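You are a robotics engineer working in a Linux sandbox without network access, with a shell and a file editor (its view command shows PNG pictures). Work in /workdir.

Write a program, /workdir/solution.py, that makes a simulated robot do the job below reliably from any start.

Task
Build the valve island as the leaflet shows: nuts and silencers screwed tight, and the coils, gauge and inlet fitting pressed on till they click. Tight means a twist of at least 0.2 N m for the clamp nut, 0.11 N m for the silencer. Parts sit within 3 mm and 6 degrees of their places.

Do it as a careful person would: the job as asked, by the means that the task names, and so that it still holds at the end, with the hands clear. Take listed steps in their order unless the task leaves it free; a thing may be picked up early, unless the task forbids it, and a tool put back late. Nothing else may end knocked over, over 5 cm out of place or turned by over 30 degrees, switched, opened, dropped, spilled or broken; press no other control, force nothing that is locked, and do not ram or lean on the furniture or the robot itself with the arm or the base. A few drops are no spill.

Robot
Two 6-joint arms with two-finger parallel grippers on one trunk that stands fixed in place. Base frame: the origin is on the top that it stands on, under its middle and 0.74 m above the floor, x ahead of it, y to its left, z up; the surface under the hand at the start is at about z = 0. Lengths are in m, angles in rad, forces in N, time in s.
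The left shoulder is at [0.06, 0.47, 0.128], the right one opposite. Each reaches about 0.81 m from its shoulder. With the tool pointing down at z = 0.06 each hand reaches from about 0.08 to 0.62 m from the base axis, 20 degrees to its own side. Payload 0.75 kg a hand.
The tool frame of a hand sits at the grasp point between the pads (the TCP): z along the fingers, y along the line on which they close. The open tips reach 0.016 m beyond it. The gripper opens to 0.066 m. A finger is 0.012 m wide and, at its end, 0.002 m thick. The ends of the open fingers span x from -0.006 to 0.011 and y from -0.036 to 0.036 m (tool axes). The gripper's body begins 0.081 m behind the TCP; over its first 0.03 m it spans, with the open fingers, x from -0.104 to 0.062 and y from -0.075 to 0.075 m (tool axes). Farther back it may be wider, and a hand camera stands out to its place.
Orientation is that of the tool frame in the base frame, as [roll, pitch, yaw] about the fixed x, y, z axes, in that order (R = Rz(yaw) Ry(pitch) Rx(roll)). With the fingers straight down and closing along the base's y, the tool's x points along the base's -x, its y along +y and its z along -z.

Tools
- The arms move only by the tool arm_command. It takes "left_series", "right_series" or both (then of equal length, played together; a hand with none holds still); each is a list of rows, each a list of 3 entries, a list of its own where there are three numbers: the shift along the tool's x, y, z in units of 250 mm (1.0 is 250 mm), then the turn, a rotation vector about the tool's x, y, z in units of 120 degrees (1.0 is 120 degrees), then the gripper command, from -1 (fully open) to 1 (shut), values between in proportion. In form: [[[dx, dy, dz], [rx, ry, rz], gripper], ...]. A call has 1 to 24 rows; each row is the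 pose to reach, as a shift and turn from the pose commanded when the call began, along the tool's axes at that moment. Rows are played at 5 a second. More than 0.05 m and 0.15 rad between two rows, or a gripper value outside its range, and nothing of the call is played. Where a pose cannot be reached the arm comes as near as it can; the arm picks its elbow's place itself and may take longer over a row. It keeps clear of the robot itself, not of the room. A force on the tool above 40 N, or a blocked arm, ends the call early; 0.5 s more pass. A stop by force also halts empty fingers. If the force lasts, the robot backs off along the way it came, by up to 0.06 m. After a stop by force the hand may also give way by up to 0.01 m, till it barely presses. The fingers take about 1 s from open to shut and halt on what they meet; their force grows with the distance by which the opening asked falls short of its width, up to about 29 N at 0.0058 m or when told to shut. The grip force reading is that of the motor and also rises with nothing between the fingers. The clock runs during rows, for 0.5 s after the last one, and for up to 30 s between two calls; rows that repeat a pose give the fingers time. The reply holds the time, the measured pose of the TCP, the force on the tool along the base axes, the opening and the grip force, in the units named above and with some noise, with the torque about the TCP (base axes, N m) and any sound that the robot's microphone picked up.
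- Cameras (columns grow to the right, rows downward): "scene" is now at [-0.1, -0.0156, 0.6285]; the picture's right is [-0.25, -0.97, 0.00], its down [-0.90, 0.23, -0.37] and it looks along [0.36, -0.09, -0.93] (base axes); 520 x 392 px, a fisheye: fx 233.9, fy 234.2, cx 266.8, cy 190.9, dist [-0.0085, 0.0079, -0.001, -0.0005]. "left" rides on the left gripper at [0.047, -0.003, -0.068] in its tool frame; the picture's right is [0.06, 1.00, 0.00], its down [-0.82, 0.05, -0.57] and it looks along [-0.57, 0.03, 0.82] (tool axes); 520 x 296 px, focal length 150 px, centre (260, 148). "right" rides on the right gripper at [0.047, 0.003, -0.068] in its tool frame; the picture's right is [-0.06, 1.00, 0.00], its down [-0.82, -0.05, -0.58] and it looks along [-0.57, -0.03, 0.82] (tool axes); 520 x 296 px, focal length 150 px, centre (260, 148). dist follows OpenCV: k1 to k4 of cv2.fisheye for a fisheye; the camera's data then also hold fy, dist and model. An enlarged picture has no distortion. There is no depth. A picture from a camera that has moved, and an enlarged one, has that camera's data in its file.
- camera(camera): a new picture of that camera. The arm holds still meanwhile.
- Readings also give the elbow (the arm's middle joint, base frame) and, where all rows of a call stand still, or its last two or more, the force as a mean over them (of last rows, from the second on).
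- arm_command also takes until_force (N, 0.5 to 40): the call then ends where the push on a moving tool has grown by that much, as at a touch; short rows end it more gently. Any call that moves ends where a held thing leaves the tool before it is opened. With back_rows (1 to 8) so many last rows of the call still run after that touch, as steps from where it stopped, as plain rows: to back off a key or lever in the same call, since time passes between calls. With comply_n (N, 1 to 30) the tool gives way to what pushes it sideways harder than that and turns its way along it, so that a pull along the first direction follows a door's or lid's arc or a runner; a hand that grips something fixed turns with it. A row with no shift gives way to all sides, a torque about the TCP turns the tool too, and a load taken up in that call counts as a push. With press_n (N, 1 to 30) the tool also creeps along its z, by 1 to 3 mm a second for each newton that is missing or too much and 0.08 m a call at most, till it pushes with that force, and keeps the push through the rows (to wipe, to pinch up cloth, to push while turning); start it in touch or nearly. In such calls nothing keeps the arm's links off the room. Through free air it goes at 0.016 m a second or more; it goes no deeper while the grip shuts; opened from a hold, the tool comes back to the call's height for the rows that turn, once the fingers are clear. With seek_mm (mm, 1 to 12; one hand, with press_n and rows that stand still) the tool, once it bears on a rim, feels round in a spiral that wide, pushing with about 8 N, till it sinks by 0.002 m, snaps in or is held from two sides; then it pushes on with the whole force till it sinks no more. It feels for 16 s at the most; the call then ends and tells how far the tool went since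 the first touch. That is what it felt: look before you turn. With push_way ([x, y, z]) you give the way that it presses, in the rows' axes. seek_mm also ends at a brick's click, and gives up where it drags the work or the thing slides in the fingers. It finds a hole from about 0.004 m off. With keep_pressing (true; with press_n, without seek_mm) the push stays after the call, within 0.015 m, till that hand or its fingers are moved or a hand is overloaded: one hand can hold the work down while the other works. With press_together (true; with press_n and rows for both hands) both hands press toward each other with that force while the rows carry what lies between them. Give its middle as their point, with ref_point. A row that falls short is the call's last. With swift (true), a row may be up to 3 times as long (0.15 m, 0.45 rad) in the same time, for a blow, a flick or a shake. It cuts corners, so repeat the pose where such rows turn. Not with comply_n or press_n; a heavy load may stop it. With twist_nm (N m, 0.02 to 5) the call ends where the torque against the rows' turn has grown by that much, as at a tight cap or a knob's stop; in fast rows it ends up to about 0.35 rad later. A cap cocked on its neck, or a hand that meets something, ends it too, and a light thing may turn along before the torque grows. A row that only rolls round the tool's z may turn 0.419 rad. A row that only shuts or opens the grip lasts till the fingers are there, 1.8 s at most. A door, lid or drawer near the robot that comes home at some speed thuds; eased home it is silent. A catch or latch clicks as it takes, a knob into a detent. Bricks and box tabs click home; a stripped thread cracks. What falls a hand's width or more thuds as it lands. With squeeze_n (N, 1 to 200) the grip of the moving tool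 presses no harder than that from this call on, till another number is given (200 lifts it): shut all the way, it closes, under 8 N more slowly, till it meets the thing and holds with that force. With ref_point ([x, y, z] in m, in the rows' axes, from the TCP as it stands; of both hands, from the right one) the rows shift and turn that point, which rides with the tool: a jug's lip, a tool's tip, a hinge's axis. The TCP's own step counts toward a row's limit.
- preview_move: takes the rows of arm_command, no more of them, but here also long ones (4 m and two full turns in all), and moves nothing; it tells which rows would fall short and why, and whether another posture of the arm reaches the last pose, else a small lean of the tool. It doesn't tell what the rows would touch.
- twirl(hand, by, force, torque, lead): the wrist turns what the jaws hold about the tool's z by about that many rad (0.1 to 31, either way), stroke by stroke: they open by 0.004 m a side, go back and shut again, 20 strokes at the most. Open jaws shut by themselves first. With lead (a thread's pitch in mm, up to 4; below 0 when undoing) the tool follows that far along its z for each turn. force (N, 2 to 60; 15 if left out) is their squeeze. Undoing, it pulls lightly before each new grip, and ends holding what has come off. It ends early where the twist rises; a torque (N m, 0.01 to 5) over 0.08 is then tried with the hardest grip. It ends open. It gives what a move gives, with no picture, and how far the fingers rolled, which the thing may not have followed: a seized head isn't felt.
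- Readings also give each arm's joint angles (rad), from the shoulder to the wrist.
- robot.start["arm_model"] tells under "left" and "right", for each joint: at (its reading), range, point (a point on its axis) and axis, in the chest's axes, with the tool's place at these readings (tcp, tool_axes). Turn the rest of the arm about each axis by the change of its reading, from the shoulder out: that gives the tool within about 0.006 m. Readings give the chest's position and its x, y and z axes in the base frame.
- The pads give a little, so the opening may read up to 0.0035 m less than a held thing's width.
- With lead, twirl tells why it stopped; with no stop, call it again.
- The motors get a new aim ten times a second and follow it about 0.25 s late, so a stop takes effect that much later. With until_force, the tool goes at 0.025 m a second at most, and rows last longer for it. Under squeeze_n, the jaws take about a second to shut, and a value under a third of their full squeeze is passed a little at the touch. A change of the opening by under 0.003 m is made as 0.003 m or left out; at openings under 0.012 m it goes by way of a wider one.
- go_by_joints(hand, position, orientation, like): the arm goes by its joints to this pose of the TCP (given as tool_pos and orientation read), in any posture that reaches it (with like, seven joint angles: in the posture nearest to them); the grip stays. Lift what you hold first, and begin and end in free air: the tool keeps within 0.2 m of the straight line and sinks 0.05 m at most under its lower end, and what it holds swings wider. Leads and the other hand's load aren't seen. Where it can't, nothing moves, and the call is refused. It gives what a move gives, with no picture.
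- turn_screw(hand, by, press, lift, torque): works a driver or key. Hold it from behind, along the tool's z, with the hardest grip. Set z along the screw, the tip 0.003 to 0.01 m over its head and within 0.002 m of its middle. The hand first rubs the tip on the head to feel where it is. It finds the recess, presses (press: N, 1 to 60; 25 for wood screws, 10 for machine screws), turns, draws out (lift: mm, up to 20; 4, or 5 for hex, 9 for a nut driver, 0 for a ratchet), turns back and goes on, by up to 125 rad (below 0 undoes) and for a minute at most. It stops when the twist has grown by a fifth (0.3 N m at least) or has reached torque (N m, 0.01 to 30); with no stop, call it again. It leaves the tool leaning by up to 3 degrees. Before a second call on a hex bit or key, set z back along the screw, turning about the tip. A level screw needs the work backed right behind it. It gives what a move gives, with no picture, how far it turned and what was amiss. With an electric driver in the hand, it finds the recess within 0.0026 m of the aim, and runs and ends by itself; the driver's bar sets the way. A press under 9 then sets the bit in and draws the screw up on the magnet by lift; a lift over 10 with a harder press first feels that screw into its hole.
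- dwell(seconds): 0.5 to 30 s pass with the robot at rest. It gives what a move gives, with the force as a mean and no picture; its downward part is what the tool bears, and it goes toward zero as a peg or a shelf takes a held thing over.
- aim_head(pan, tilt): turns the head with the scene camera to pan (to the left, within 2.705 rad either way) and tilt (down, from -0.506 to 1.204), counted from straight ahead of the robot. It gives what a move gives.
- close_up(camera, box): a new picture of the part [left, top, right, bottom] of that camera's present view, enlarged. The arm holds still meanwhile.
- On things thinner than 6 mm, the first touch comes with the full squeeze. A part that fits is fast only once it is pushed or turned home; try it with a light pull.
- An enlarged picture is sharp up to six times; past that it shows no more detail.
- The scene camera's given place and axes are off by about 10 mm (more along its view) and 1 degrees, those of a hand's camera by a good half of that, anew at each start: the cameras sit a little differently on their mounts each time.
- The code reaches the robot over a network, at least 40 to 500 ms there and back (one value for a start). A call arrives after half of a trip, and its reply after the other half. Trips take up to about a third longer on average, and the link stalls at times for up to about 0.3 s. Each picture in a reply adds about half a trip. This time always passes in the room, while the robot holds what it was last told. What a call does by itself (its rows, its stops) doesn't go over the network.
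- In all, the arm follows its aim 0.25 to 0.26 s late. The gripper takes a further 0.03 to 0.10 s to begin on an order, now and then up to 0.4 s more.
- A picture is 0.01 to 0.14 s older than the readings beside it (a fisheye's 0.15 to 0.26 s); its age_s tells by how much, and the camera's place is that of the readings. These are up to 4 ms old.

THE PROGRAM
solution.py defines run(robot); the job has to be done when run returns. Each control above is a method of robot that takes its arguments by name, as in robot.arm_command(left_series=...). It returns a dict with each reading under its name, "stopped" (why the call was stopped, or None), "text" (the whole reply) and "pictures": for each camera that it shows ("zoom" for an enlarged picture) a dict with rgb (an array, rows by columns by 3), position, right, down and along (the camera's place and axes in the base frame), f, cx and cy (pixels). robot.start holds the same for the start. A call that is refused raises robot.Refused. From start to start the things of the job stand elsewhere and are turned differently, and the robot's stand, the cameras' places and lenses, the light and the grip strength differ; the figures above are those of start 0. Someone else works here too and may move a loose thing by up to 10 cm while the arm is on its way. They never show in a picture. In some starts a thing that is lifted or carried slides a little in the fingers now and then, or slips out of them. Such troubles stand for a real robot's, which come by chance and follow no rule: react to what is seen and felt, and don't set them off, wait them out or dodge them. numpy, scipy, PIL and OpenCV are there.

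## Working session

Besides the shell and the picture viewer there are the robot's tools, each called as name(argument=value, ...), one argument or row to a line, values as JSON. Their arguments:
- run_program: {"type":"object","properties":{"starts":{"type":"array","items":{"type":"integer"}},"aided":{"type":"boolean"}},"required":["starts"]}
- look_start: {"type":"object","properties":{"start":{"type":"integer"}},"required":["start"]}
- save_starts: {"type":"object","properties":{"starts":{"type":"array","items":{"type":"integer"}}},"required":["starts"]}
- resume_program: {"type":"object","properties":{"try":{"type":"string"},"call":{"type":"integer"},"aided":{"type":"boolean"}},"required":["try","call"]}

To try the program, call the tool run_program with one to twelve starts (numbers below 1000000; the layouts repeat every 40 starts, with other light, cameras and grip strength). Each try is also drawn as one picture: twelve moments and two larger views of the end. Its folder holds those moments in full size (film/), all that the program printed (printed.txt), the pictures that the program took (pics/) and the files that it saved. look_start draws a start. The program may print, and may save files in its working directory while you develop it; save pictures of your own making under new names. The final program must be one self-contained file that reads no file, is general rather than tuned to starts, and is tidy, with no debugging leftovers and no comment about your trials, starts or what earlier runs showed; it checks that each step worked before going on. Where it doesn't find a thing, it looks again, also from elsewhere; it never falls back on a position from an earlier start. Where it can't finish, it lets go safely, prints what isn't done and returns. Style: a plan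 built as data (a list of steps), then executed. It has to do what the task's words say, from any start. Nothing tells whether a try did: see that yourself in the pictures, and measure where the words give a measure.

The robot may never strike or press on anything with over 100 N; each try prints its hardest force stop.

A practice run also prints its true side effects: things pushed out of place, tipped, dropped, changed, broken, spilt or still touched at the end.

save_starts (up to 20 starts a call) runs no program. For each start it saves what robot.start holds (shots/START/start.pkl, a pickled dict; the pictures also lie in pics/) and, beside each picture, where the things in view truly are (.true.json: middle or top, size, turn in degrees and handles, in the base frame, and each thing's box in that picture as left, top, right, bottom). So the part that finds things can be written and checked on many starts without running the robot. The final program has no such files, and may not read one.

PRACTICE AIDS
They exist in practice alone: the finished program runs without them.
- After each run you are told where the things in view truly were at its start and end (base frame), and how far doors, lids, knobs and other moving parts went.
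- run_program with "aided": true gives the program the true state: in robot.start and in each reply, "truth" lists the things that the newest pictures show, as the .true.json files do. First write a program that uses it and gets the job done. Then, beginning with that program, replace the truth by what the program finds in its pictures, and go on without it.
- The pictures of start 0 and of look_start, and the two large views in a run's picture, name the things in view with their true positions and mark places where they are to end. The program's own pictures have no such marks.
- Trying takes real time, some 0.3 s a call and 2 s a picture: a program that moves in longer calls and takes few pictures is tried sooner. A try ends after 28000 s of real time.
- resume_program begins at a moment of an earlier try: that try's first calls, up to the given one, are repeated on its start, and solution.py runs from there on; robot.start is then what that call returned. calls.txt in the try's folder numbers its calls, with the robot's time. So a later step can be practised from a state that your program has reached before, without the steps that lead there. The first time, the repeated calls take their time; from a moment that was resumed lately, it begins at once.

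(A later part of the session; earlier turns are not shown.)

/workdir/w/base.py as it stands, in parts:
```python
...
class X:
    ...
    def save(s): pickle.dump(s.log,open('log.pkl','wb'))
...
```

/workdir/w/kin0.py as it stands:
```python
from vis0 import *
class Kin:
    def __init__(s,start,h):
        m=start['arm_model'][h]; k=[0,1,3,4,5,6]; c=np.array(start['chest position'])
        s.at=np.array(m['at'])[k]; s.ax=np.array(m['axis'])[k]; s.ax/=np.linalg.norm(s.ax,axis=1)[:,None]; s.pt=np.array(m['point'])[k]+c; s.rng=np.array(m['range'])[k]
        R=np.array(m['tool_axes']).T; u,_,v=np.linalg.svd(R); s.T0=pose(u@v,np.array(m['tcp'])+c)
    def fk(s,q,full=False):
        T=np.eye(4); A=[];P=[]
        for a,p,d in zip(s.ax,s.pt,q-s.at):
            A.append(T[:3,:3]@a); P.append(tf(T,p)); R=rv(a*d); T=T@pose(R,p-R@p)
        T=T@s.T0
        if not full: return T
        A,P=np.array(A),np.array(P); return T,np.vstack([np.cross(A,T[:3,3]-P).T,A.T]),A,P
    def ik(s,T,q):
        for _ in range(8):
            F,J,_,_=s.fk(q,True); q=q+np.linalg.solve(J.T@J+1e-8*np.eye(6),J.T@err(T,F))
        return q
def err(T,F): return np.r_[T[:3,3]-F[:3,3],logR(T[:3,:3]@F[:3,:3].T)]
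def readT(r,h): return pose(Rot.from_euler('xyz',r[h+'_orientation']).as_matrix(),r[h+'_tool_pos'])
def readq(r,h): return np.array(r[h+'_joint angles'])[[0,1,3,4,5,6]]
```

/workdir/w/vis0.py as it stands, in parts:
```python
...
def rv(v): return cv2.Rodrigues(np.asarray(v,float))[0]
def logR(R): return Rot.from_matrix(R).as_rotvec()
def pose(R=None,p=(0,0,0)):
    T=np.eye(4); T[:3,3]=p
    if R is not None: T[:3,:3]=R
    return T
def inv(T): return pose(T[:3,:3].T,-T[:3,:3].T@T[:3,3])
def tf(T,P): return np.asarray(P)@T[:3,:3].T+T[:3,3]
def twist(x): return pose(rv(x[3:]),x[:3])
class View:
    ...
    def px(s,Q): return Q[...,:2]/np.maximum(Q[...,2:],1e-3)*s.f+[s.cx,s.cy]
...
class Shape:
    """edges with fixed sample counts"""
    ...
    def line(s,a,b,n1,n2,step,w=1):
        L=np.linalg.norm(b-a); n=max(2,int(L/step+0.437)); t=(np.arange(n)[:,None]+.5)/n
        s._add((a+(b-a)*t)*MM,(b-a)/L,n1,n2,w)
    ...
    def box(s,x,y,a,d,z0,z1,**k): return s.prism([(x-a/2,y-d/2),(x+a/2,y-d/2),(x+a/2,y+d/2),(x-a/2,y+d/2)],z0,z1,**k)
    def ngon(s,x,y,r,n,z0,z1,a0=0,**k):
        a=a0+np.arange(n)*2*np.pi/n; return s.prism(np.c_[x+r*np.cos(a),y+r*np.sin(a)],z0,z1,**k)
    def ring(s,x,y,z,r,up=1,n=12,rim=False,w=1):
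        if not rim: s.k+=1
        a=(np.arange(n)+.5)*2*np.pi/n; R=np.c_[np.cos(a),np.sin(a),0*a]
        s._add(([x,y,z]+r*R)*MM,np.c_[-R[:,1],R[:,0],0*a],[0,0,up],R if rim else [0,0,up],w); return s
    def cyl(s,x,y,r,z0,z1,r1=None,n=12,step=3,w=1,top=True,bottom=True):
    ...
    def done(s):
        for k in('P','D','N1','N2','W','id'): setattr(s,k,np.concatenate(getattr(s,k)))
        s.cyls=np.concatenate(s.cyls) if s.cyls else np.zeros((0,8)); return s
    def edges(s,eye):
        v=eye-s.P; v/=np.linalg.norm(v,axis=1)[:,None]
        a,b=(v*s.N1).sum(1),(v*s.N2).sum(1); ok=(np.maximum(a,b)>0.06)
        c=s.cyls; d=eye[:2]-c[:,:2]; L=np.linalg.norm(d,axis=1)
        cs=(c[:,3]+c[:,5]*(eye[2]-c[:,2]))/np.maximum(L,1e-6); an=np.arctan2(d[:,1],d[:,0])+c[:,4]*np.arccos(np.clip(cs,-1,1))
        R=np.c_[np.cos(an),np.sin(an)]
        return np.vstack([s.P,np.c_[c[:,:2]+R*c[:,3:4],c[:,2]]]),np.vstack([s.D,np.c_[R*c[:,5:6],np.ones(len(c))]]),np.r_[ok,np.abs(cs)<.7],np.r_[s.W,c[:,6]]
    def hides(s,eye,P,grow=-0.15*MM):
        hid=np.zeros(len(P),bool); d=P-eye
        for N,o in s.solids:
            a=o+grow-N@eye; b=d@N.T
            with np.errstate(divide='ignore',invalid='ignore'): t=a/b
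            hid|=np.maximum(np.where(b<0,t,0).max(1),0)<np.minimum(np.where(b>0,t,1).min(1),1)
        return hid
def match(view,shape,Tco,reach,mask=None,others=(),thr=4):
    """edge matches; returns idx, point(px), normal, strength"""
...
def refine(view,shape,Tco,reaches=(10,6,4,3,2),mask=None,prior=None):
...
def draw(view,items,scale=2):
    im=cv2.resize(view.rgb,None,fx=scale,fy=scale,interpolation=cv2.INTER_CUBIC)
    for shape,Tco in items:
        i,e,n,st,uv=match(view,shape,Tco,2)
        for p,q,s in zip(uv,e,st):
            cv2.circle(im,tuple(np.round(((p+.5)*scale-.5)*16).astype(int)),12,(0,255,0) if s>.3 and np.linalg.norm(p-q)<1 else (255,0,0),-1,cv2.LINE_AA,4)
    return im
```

View /workdir/w/a.png

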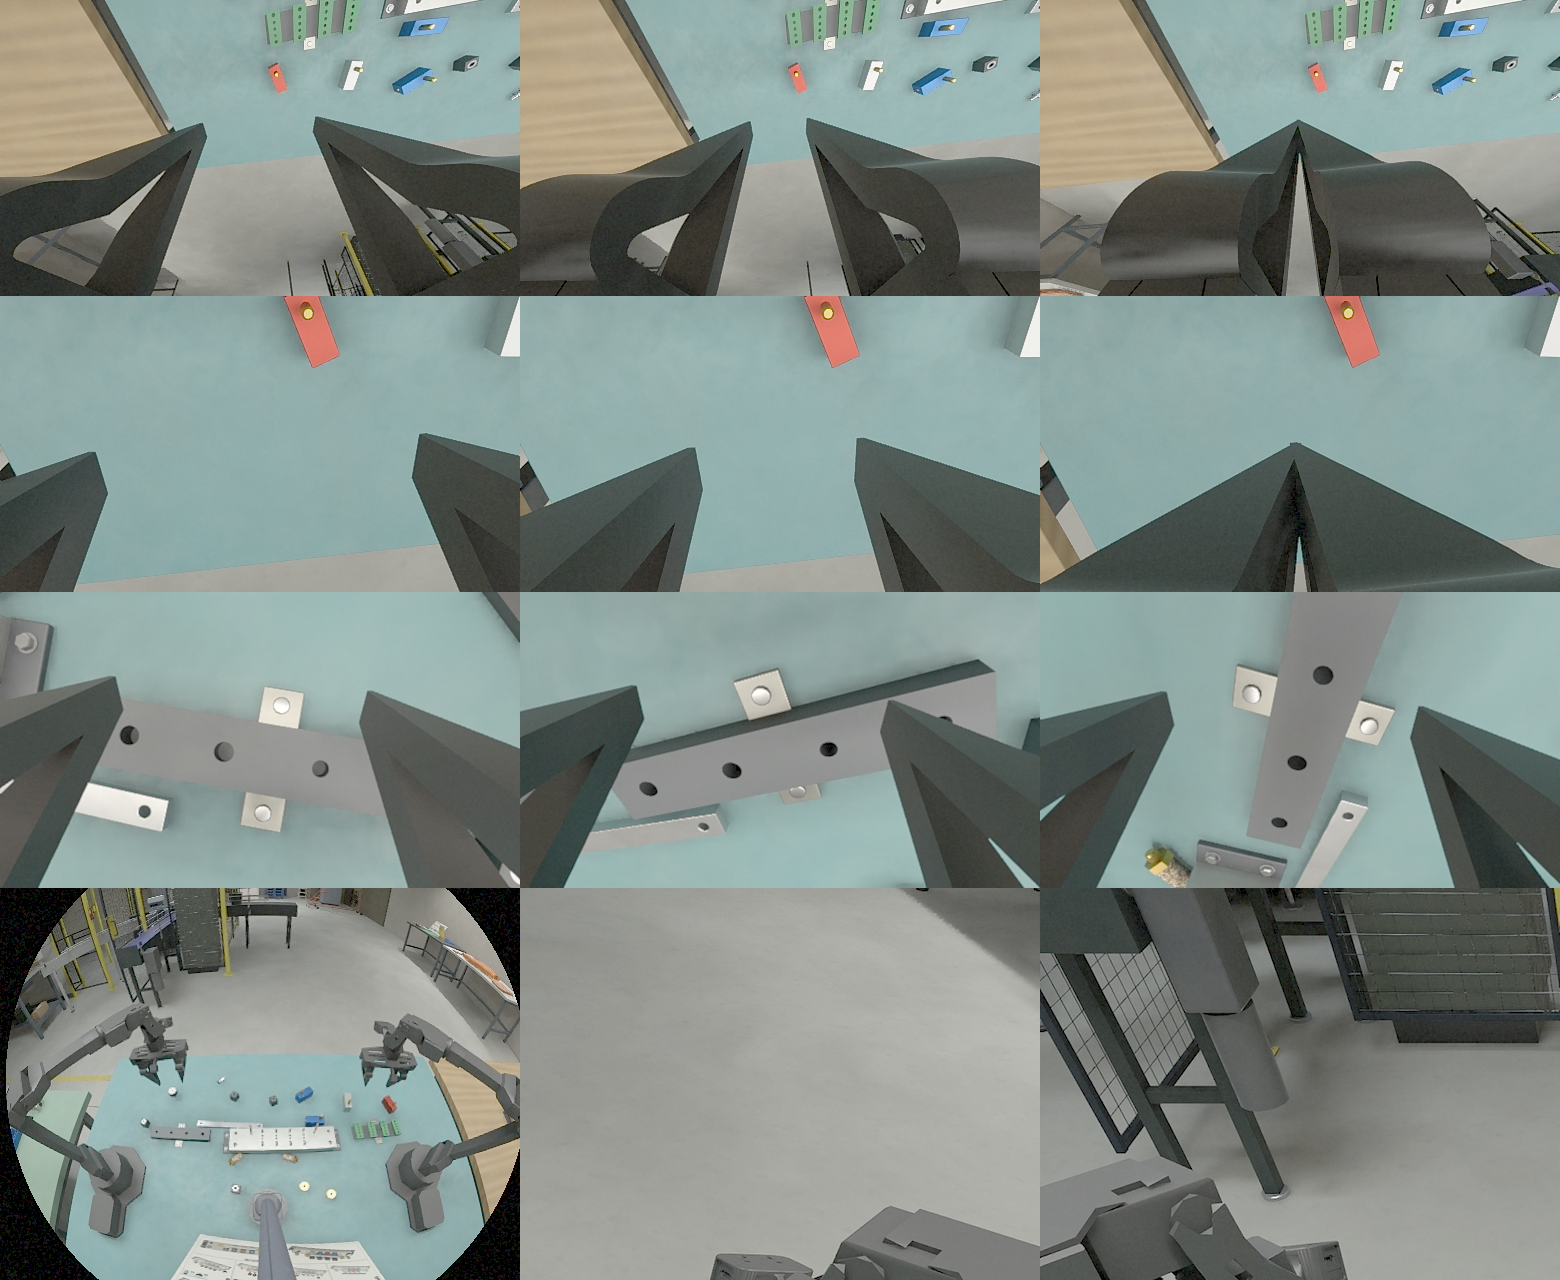

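```bash
cd /workdir; cat > w/cal4.py <<'EOF'
import sys; sys.path.insert(0,'w')
from kin0 import *; from ba import ba
import pickle
from PIL import Image
np.set_printoptions(precision=2,suppress=True,linewidth=150)
L={e['tag']:e for e in pickle.load(open('runs/007_start15/log.pkl','rb'))}
# triangulate tip corners
def ray(t,uv):
    v=View(L[t]['pic']); Tc=inv(readT(L[t]['read'],L[t]['cam']))@v.T
    return Tc[:3,3],Tc[:3,:3]@np.r_[(np.array(uv)-[v.cx,v.cy])/v.f,1]
def tri(obs):
    A=[];b=[]
    for t,uv,sh in obs:
        c,d=ray(t,uv); d/=np.linalg.norm(d); M=np.eye(3)-np.outer(d,d); A.append(M); b.append(M@(c-[0,sh,0]))
    return np.linalg.lstsq(np.vstack(A),np.concatenate(b),rcond=None)[0]*1e3
print(tri([('fright-1z',(95,157),-.033),('fright0z',(175,152),-.01645)]),tri([('fright-1z',(107,197),-.033),('fright0z',(182,194),-.01645)]))
print(tri([('fright-1z',(420,138),.033),('fright0z',(337,142),.01645)]),tri([('fright-1z',(413,181),.033),('fright0z',(334,186),.01645)]))
print(tri([('fright-1z',(95,157),-.033),('fright-1z',(420,138),.033)]),tri([('fright-1z',(107,197),-.033),('fright-1z',(413,181),.033)]))
for n,a,b in(('inner notch',(192,150),(328,142)),('inner2',(166,167),(361,167)),('outer',(100,177),(412,165))):
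    print(n,tri([('fright-1',a,-.033),('fright-1',b,.033)]))
EOF
python3 w/cal4.py; python3 - <<'EOF'
import pickle,numpy as np,cv2
from PIL import Image
ims=[]
L={e['tag']:e for e in pickle.load(open('/workdir/runs/007_start15/log.pkl','rb'))}
g=lambda t:cv2.resize((255*(L[t]['pic']['rgb']/255.)**.4).astype(np.uint8)[100:],None,fx=3,fy=3,interpolation=cv2.INTER_CUBIC)
Image.fromarray(np.vstack([g('fright-1'),g('fright0')])).save('/workdir/w/a.png')
EOF
```

```text
[ 9.68 -1.46 14.22] [-0.41 -1.73 14.61]
[10.79 -1.39 12.2 ] [ 1.65 -1.8  11.  ]
[10.24 -1.   13.22] [ 0.6  -1.04 13.17]
inner notch [ 6.13 -0.68 -8.11]
inner2 [ 12.7    0.49 -30.23]
outer [ 25.1   -1.21 -44.94]
```

View /workdir/w/a.png

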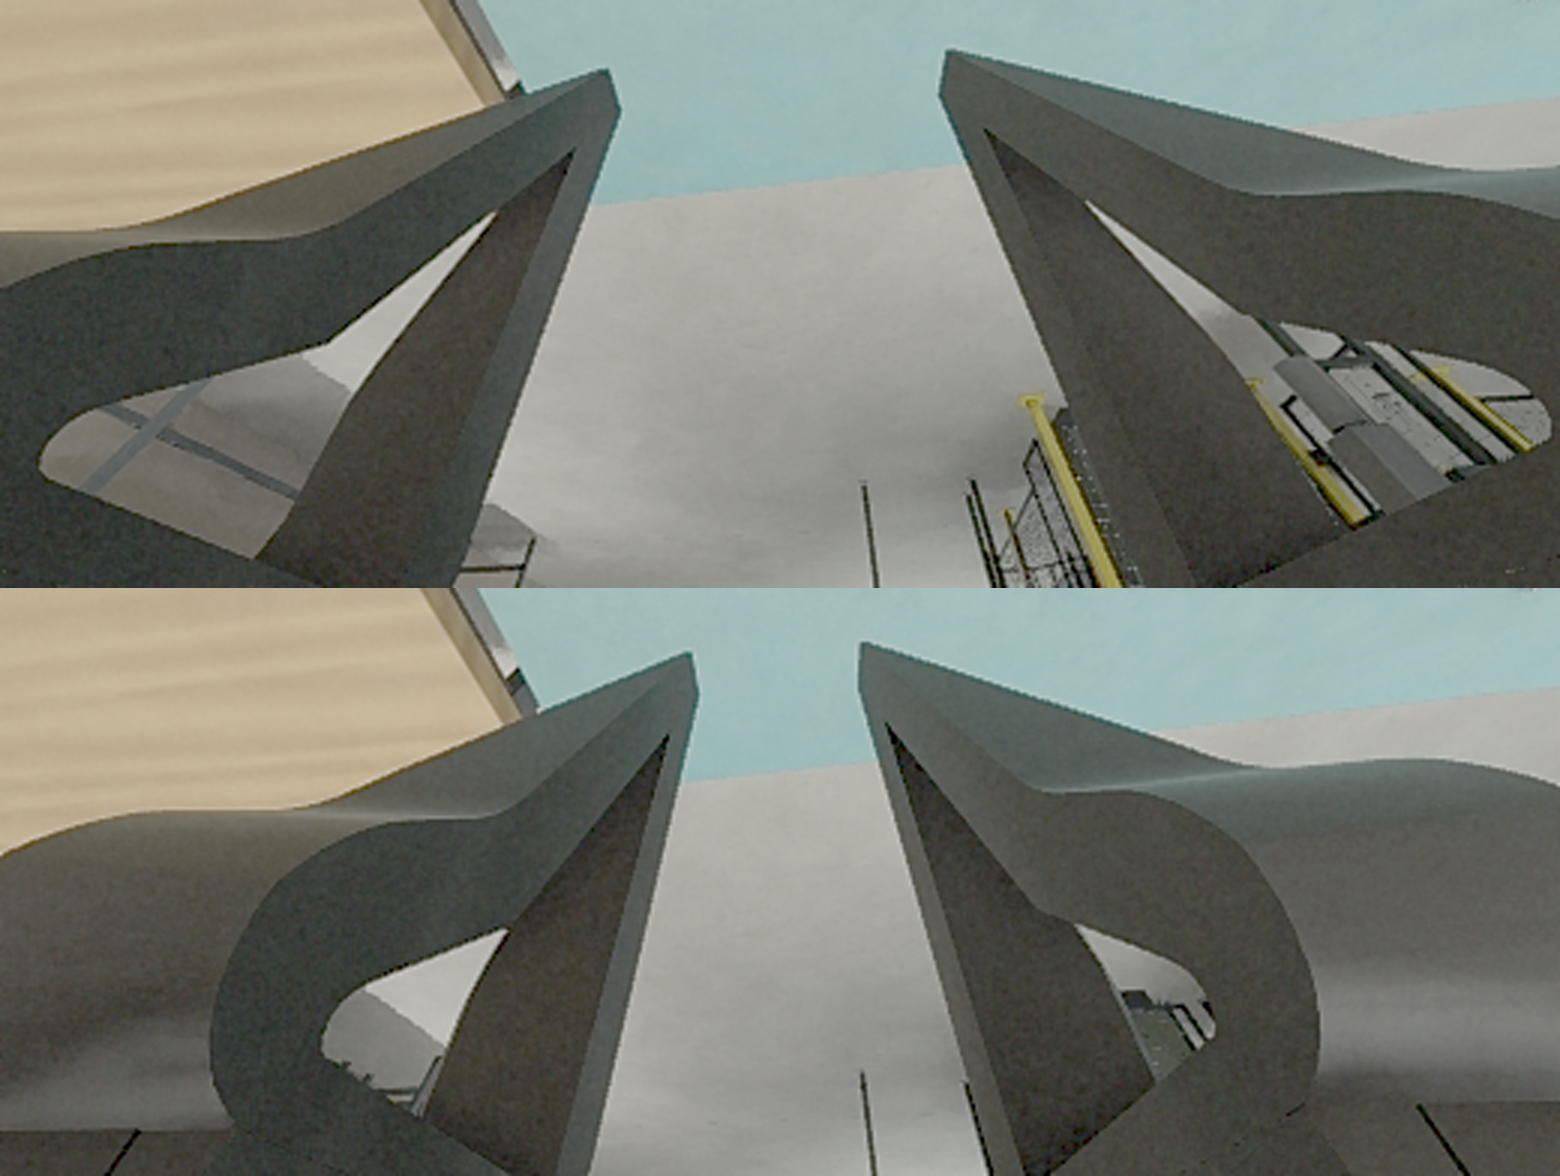

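```bash
cd /workdir; cat > w/cal5.py <<'EOF'
import sys; sys.path.insert(0,'w')
from kin0 import *
import pickle
from PIL import Image
from scipy.optimize import least_squares
np.set_printoptions(precision=2,suppress=True,linewidth=150)
L={e['tag']:e for e in pickle.load(open('runs/007_start15/log.pkl','rb'))}
D=dict(xf=10.2,xb=.6,zt=13.2,y0=0,xc=-12,yc=0,t=.8,xe=20,ye=12)
def fing(d,w):
    g=type('g',(),d); s=Shape(); n=np.array([.7,0,-.7]); A=np.array
    for k in(-1,1):
        y=w*500+g.y0
        s.line(A([g.xf,k*y,g.zt]),A([g.xb,k*y,g.zt]),n,n,1.); s.line(A([g.xb,k*y,g.zt]),A([g.xc,k*(y+g.yc),-40]),n,n,2.6); s.line(A([g.xf,k*(y+g.t),g.zt]),A([g.xe,k*(y+g.ye),-20]),n,n,2.1)
    return s.done()
def fit(D,free,groups,reaches):
    d=dict(D)
    for reach in reaches:
        nf=len(free); N=nf+6*len(groups); rows=[]; Hp=np.zeros((N,N)); bp=np.zeros(N); Hp[:nf,:nf]=np.eye(nf)*.05
        for gi,g in enumerate(groups):
            T=g['T']; eye=inv(T)[:3,3]; sl=slice(nf+6*gi,nf+6*gi+6)
            def e_(T): return np.r_[(inv(T)[:3,3]-g['N'][:3,3])/.003,logR(inv(T)[:3,:3]@g['N'][:3,:3].T)/.006]*.5
            Jp=np.array([(e_(T@twist(v*1e-6))-e_(T))/1e-6 for v in np.eye(6)]).T; Hp[sl,sl]=Jp.T@Jp; bp[sl]=Jp.T@e_(T)
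            for v,w in g['views']:
                sh=fing(d,w); P0=sh.P; i,e,n,st,uv=match(v,sh,T,reach*(v.f/150)**.7); P=P0[i]; Q=tf(T,P); r=((uv-e)*n).sum(1)
                go=(np.c_[n,-(n*Q[:,:2]).sum(1)/Q[:,2]]*(v.f/Q[:,2:]))@T[:3,:3]
                J=np.zeros((len(i),N)); J[:,sl]=np.c_[go,np.cross(P,go)]
                for k in range(nf):
                    P1=fing({**d,free[k]:d[free[k]]+1e-4},w).P; J[:,k]=(go*(P1-P0)[i]).sum(1)/1e-4 if P1.shape==P0.shape else 0
                rows.append((J,r,st))
        J,r,st=[np.concatenate(a) for a in zip(*rows)]; x=np.zeros(N)
        for it in range(6):
            rr=r+J@x; w=st/(1+(rr/max(.7,reach/(1+it*.3)))**2)**2
            x=-np.linalg.solve((J*w[:,None]).T@J+Hp,J.T@(w*rr-w*(J@x))+bp)
        for k in range(nf): d[free[k]]+=x[k]
        for gi,g in enumerate(groups): g['T']=g['T']@twist(x[nf+6*gi:nf+6*gi+6])
    print(round((st*(abs(rr)<1)).sum()/len(r),3),{k:round(float(v),2) for k,v in d.items()}); return d
G=[]
for h in('right','left'):
    e=L[f'f{h}0']; N=inv(readT(e['read'],h))@View(e['pic']).T
    G.append(dict(N=N,T=inv(N),views=[(View(L[t]['pic']),L[t]['read'][h+'_opening']) for t in(f'f{h}-1',f'f{h}0',f'f{h}-1z',f'f{h}0z')]))
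d=fit(D,list(D),G[:1],(12,10,8,6,4,3,2,2)); fit(d,[],G[1:],(14,12,10,8,6,4,3,2,2))
Ns={'left':[],'right':[]}
for s in range(40):
    st=pickle.load(open(f'shots/{s}/start.pkl','rb'))
    for h in('right','left'):
        v=View(st['pictures'][h]); N=inv(readT(st,h))@v.T; Ns[h].append(N); g=dict(N=N,T=inv(N),views=[(v,st[h+'_opening'])])
        import io,contextlib
        with contextlib.redirect_stdout(io.StringIO()) as f: fit(d,[],[g],(16,12,10,8,6,4,3,2,2))
        if float(f.getvalue().split()[0])>.7: G.append(g)
print(len(G)); d=fit(d,list(D),G,(3,2,2,2,2,2,2,2))
E=np.array([np.r_[(inv(g['T'])[:3,3]-g['N'][:3,3])*1e3,np.degrees(logR(inv(g['T'])[:3,:3]@g['N'][:3,:3].T))] for g in G]); print(E.mean(0),E.std(0),np.abs(E).max(0))
for h in Ns: print(h,np.mean(Ns[h],0)[:3]*1000,np.std(Ns[h],0)[:3]*1000)
Image.fromarray(np.vstack([np.hstack([draw(v,[(fing(d,w),g['T'])],1) for v,w in g['views'][:3]]) for g in G[:2]])).save('w/a.png')
EOF
python3 w/cal5.py
```

```text
0.993 {'xf': 11.18, 'xb': 1.18, 'zt': 13.15, 'y0': -0.05, 'xc': -17.87, 'yc': 5.43, 't': 1.69, 'xe': 17.55, 'ye': 17.25}
0.991 {'xf': 11.18, 'xb': 1.18, 'zt': 13.15, 'y0': -0.05, 'xc': -17.87, 'yc': 5.43, 't': 1.69, 'xe': 17.55, 'ye': 17.25}
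79
0.988 {'xf': 8.58, 'xb': -0.99, 'zt': 15.3, 'y0': -0.04, 'xc': -21.23, 'yc': 5.62, 't': 2.13, 'xe': 15.79, 'ye': 17.17}
[ 0.    0.55 -0.   -0.02  0.    0.01] [4.28 3.27 5.77 0.28 0.28 0.37] [ 9.26  7.39 18.92  0.78  0.67  1.11]
left [[  59.73 -816.71 -573.94   47.02]
 [ 998.21   48.91   34.3    -2.8 ]
 [   0.06 -574.97  818.18  -68.77]] [[1.09 0.63 0.89 0.46]
 [0.07 1.21 0.78 0.57]
 [0.96 0.88 0.62 0.22]]
right [[ -59.99 -816.7  -573.94   46.84]
 [ 998.2   -49.12  -34.44    2.69]
 [  -0.07 -574.97  818.17  -67.76]] [[1.05 0.59 0.83 0.86]
 [0.06 1.08 0.89 0.72]
 [0.93 0.83 0.59 0.79]]
```

```bash
cd /workdir; cat >> w/vis0.py <<'EOF'
def resp(view,k):
    """orientation response maps at 1/k scale"""
    im=cv2.resize(view.img,None,fx=1/k,fy=1/k,interpolation=cv2.INTER_AREA) if k>1 else view.img
    gx,gy=cv2.Sobel(im,-1,1,0)/4,cv2.Sobel(im,-1,0,1)/4
    xx,xy,yy=(gx*gx).sum(2),(gx*gy).sum(2),(gy*gy).sum(2); m=np.sqrt(xx+yy); c2,s2=(xx-yy)/(m*m+1e-6),2*xy/(m*m+1e-6)
    m=np.clip((m-4)/16,0,1); out=[]
    for a in np.arange(8)*np.pi/4:
        out.append(cv2.GaussianBlur(cv2.dilate((m*np.clip(c2*np.cos(a)+s2*np.sin(a),0,1)**3).astype(np.float32),np.ones((2,2))),(0,0),.7))
    return np.array(out)
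def sweep(view,shape,Ts,R,k=2,top=6):
    M=np.pad(resp(view,k),((0,0),(R,R),(R,R))); Wn=np.lib.stride_tricks.sliding_window_view(M,(2*R+1,2*R+1),(1,2)); out=[]
    for T in Ts:
        eye=inv(T)[:3,3]; P,D,ok,W=shape.edges(eye); P,D=P[ok],D[ok]; i=~shape.hides(eye,P); P,D=P[i],D[i]; uv=view.px(tf(T,P)); t=view.px(tf(T,P+D*1e-4))-uv
        b=np.round(np.arctan2(t[:,0],-t[:,1])*8/np.pi).astype(int)%8; u=np.round((uv+.5)/k).astype(int); i=(u>=0).all(1)&(u[:,0]<Wn.shape[2])&(u[:,1]<Wn.shape[1])
        S=Wn[b[i],u[i,1],u[i,0]].sum(0)/len(b); y,x=np.unravel_index(S.argmax(),S.shape); c=uv.mean(0)
        a=np.r_[(c-[view.cx,view.cy])/view.f,1]; bb=a+np.r_[x-R,y-R,0]*k/view.f; w=np.cross(a,bb)/np.linalg.norm(a)/np.linalg.norm(bb)
        out.append((S.max(),pose(rv(w))@T))
    return sorted(out,key=lambda o:-o[0])[:top]
EOF
cat > w/cal6.py <<'EOF'
import sys; sys.path.insert(0,'w')
from kin0 import *; from ba import ba; from vis0 import sweep
import pickle
from PIL import Image
L={e['tag']:e for e in pickle.load(open('runs/007_start15/log.pkl','rb'))}
G_=lambda d:type('g',(),d)
def valve(d): g=G_(d); return Shape().box(0,0,g.a,g.b,0,g.h,step=2.1).cyl(0,g.sy,g.r,g.h,g.H-g.ch,step=2.1,n=16).ring(0,g.sy,g.H,g.rt,n=16).done()
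def coil(d): g=G_(d); return Shape().box(0,0,g.a,g.a,0,g.h,step=2.1).ring(0,0,g.h,g.r1,n=20).ring(0,0,g.h,g.r2,n=16).done()
def nut(d): g=G_(d); return Shape().ngon(0,0,g.R,12,g.z0,15,step=2.1).ring(0,0,15,g.r,n=16).done()
def gauge(d): g=G_(d); return Shape().cyl(0,0,g.R,g.z0,g.H,n=40,step=2.1).ring(0,0,g.H+g.dz,g.r,n=40).cyl(0,0,g.rs,0,g.z0,n=16,step=2.1).done()
def fit(d): g=G_(d); return Shape().cyl(0,0,g.rs,0,g.z1,n=12,step=1.3).ngon(0,0,g.R,6,g.z1,g.z2,step=1.3).cyl(0,0,g.rb,g.z2,g.z3,n=20,step=1.3,top=False).cyl(0,0,g.rc,g.z3,g.H,n=24,step=1.3).ring(0,0,g.H,g.ri).done()
def sil(d): g=G_(d); return Shape().cyl(0,0,g.r0,0,g.z0,r1=g.r1,step=1.3,top=False).cyl(0,0,g.rs,g.z0,g.z1,n=12,step=1.3,top=False,bottom=False).ngon(0,0,g.R,6,g.z1,g.z2,step=1.3).cyl(0,0,g.rb,g.z2,g.z3,n=20,step=1.3,top=False).cyl(0,0,g.rb,g.z3,g.H,r1=g.rt,n=24,step=1.3,bottom=False).done()
def seal(d):
    g=G_(d); s=Shape().box(0,0,g.a,g.b,0,g.h,step=2.1)
    for y in(-1,0,1): s.ring(0,y*g.p,g.h,g.r)
    for y in(-1,1): s.ring(0,y*g.P,g.h,g.R,n=16)
    return s.done()
def holder(d):
    g=G_(d); s=Shape().box(0,0,200,g.b,0,g.h,step=4.1)
    for x,r in((-1.5,g.r1),(-.5,g.r1),(.5,g.r2),(1.5,g.r3)): s.ring(x*g.p,0,g.h,r,n=16)
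    for y in(-1,1): s.box(0,y*g.ty,g.ta,g.tb,0,g.th,step=3.1)
    return s.done()
up=lambda p,n,per:[pose(rv([0,0,a]),p) for a in np.arange(n)*per/n]
lie=lambda p,l,yaws:[pose(rv([0,0,a])@rv([0,np.pi/2,0])@rv([0,0,np.pi/2]),p)@pose(None,[0,0,-l/2]) for a in yaws]
S=dict(
 valve=(valve,dict(a=24,b=58,h=32,sy=15,r=4.2,H=55,ch=1.5,rt=3),['b'],[pose(rv([0,0,.558]),[.363,-.131,0])]),
 coil=(coil,dict(a=23,h=26,r1=7.3,r2=4.5),['a'],up([.361,.102,0],18,np.pi/2)),
 nut=(nut,dict(R=13,z0=3,r=3.3),['R'],up([.06,-.102,0],6,np.pi/6)),
 gauge=(gauge,dict(R=16,z0=20,H=36,r=14.5,dz=0,rs=4),['R'],up([.355,.325,0],1,1)),
 fit=(fit,dict(rs=4,z1=12,R=9,z2=21,rb=7.5,z3=31,rc=8.3,H=34,ri=4),['H'],lie([.425,.155,.008],.034,np.radians(np.arange(110,160,5)))),
 sil=(sil,dict(r0=3.5,r1=4.2,z0=3,rs=4.8,z1=9,R=11,z2=17,rb=9,z3=43,H=47,rt=6),['R'],lie([.143,-.06,.0095],.047,np.radians(np.arange(0,360,6)))),
 seal=(seal,dict(a=24,b=56,h=6,p=10,r=2.5,P=21,R=3.3),['b'],[pose(rv([0,0,np.pi/2]),[.22,-.293,.014])]),
 holder=(holder,dict(b=36,h=20,r1=5,r2=4,r3=4,p=50,ty=30,ta=22,tb=24,th=3),[],[pose(rv([0,0,np.pi/2]),[.22,.265,0])]))
ims=[]
for name in sys.argv[1:]:
    build,d,fix,Ts=S[name]; G=[]
    for k in range(5):
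        if f'{name}{k}z' not in L: continue
        v=View(L[f'{name}{k}z']['pic']); sh=build(d)
        c=sweep(v,sh,[pose(None,(inv(v.T)@T)[:3,3]*s)@inv(v.T)@T for T in Ts for s in(-.1,-.05,0,.05,.1)],40,k=4)
        T,q,n=max((refine(v,sh,T,(8,6,4,3,3)) for s,T in c),key=lambda r:r[1]); G.append(dict(T=T,views=[(v,None)]))
    print(name,end=' '); d=ba(build,d,[k for k in d if k not in fix],G,reaches=(10,8,8,6,6,5,4,3,3,2,2))
    print('   dist',[np.round((g['views'][0][0].T@g['T'])[:3,3]*1e3) for g in G])
    row=[draw(g['views'][0][0],[(build(d),g['T'])],1)[:,70:450] for g in G[:4]]; ims.append(np.hstack(row+[row[0]*0]*(4-len(row))))
Image.fromarray(np.vstack(ims)).save('w/a.png')
EOF
rm w/a.png; python3 w/cal6.py valve coil nut gauge fit sil seal holder | sed 's/array//g'
```

```text
valve inl 0.918 a=23.41(0.05) h=31.93(0.15) sy=15.20(0.07) r=4.49(0.03) H=55.27(0.22) ch=1.68(0.11) rt=3.11(0.04)
   dist [([ 362., -127.,    1.]), ([ 360., -130.,    2.]), ([ 361., -134.,   -0.]), ([ 359., -133.,    2.]), ([ 359., -135.,    3.])]
coil inl 0.777 h=26.25(0.14) r1=7.75(0.03) r2=4.77(0.04)
   dist [([371., 101.,  -9.]), ([374.,  92.,   2.]), ([366.,  78.,  12.]), ([358.,  99.,  -6.])]
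nut inl 0.772 z0=4.95(0.08) r=3.24(0.03)
   dist [([  55., -105.,    7.]), ([  56., -108.,    4.]), ([  59., -108.,    2.]), ([  59., -108.,    5.])]
gauge inl 0.817 z0=19.96(0.23) H=34.14(0.24) r=14.19(0.03) dz=1.11(0.05) rs=4.06(0.13)
   dist [([376., 325.,  -1.]), ([377., 315.,   8.]), ([373., 301.,  12.]), ([357., 328.,  -4.]), ([394., 310.,  13.])]
fit inl 0.473 rs=4.09(0.08) z1=11.07(0.11) R=8.78(0.06) z2=20.37(0.08) rb=7.28(0.06) z3=30.31(0.06) rc=7.37(0.08) ri=4.13(0.07)
   dist [([454., 134.,  -0.]), ([459., 132.,  10.]), ([454., 117.,  17.]), ([441., 138.,   0.]), ([470., 137.,   9.])]
sil inl 0.683 r0=3.89(0.15) r1=4.31(0.27) z0=3.00(1.40) rs=4.35(0.09) z1=8.01(0.09) z2=15.99(0.10) rb=8.96(0.04) z3=43.49(0.32) H=46.64(0.20) rt=6.57(0.14)
   dist [([134., -96.,  15.]), ([136., -93.,  14.]), ([136., -94.,  14.]), ([153., -34.,  -6.])]
seal inl 0.847 a=23.78(0.14) h=6.43(0.24) p=9.99(0.07) r=2.66(0.04) P=20.98(0.08) R=3.32(0.04)
   dist [([ 220., -337.,   18.]), ([ 213., -292.,   17.]), ([ 212., -295.,   17.])]
holder inl 0.672 b=37.92(0.16) h=17.84(0.26) r1=5.11(0.07) r2=4.31(0.08) r3=-2.67(0.29) p=52.04(0.15) ty=29.61(0.64) ta=23.21(0.15) tb=21.60(1.27) th=3.20(0.28)
   dist [([232., 278.,  -3.]), ([230., 266.,   7.]), ([225., 280.,   1.])]
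```

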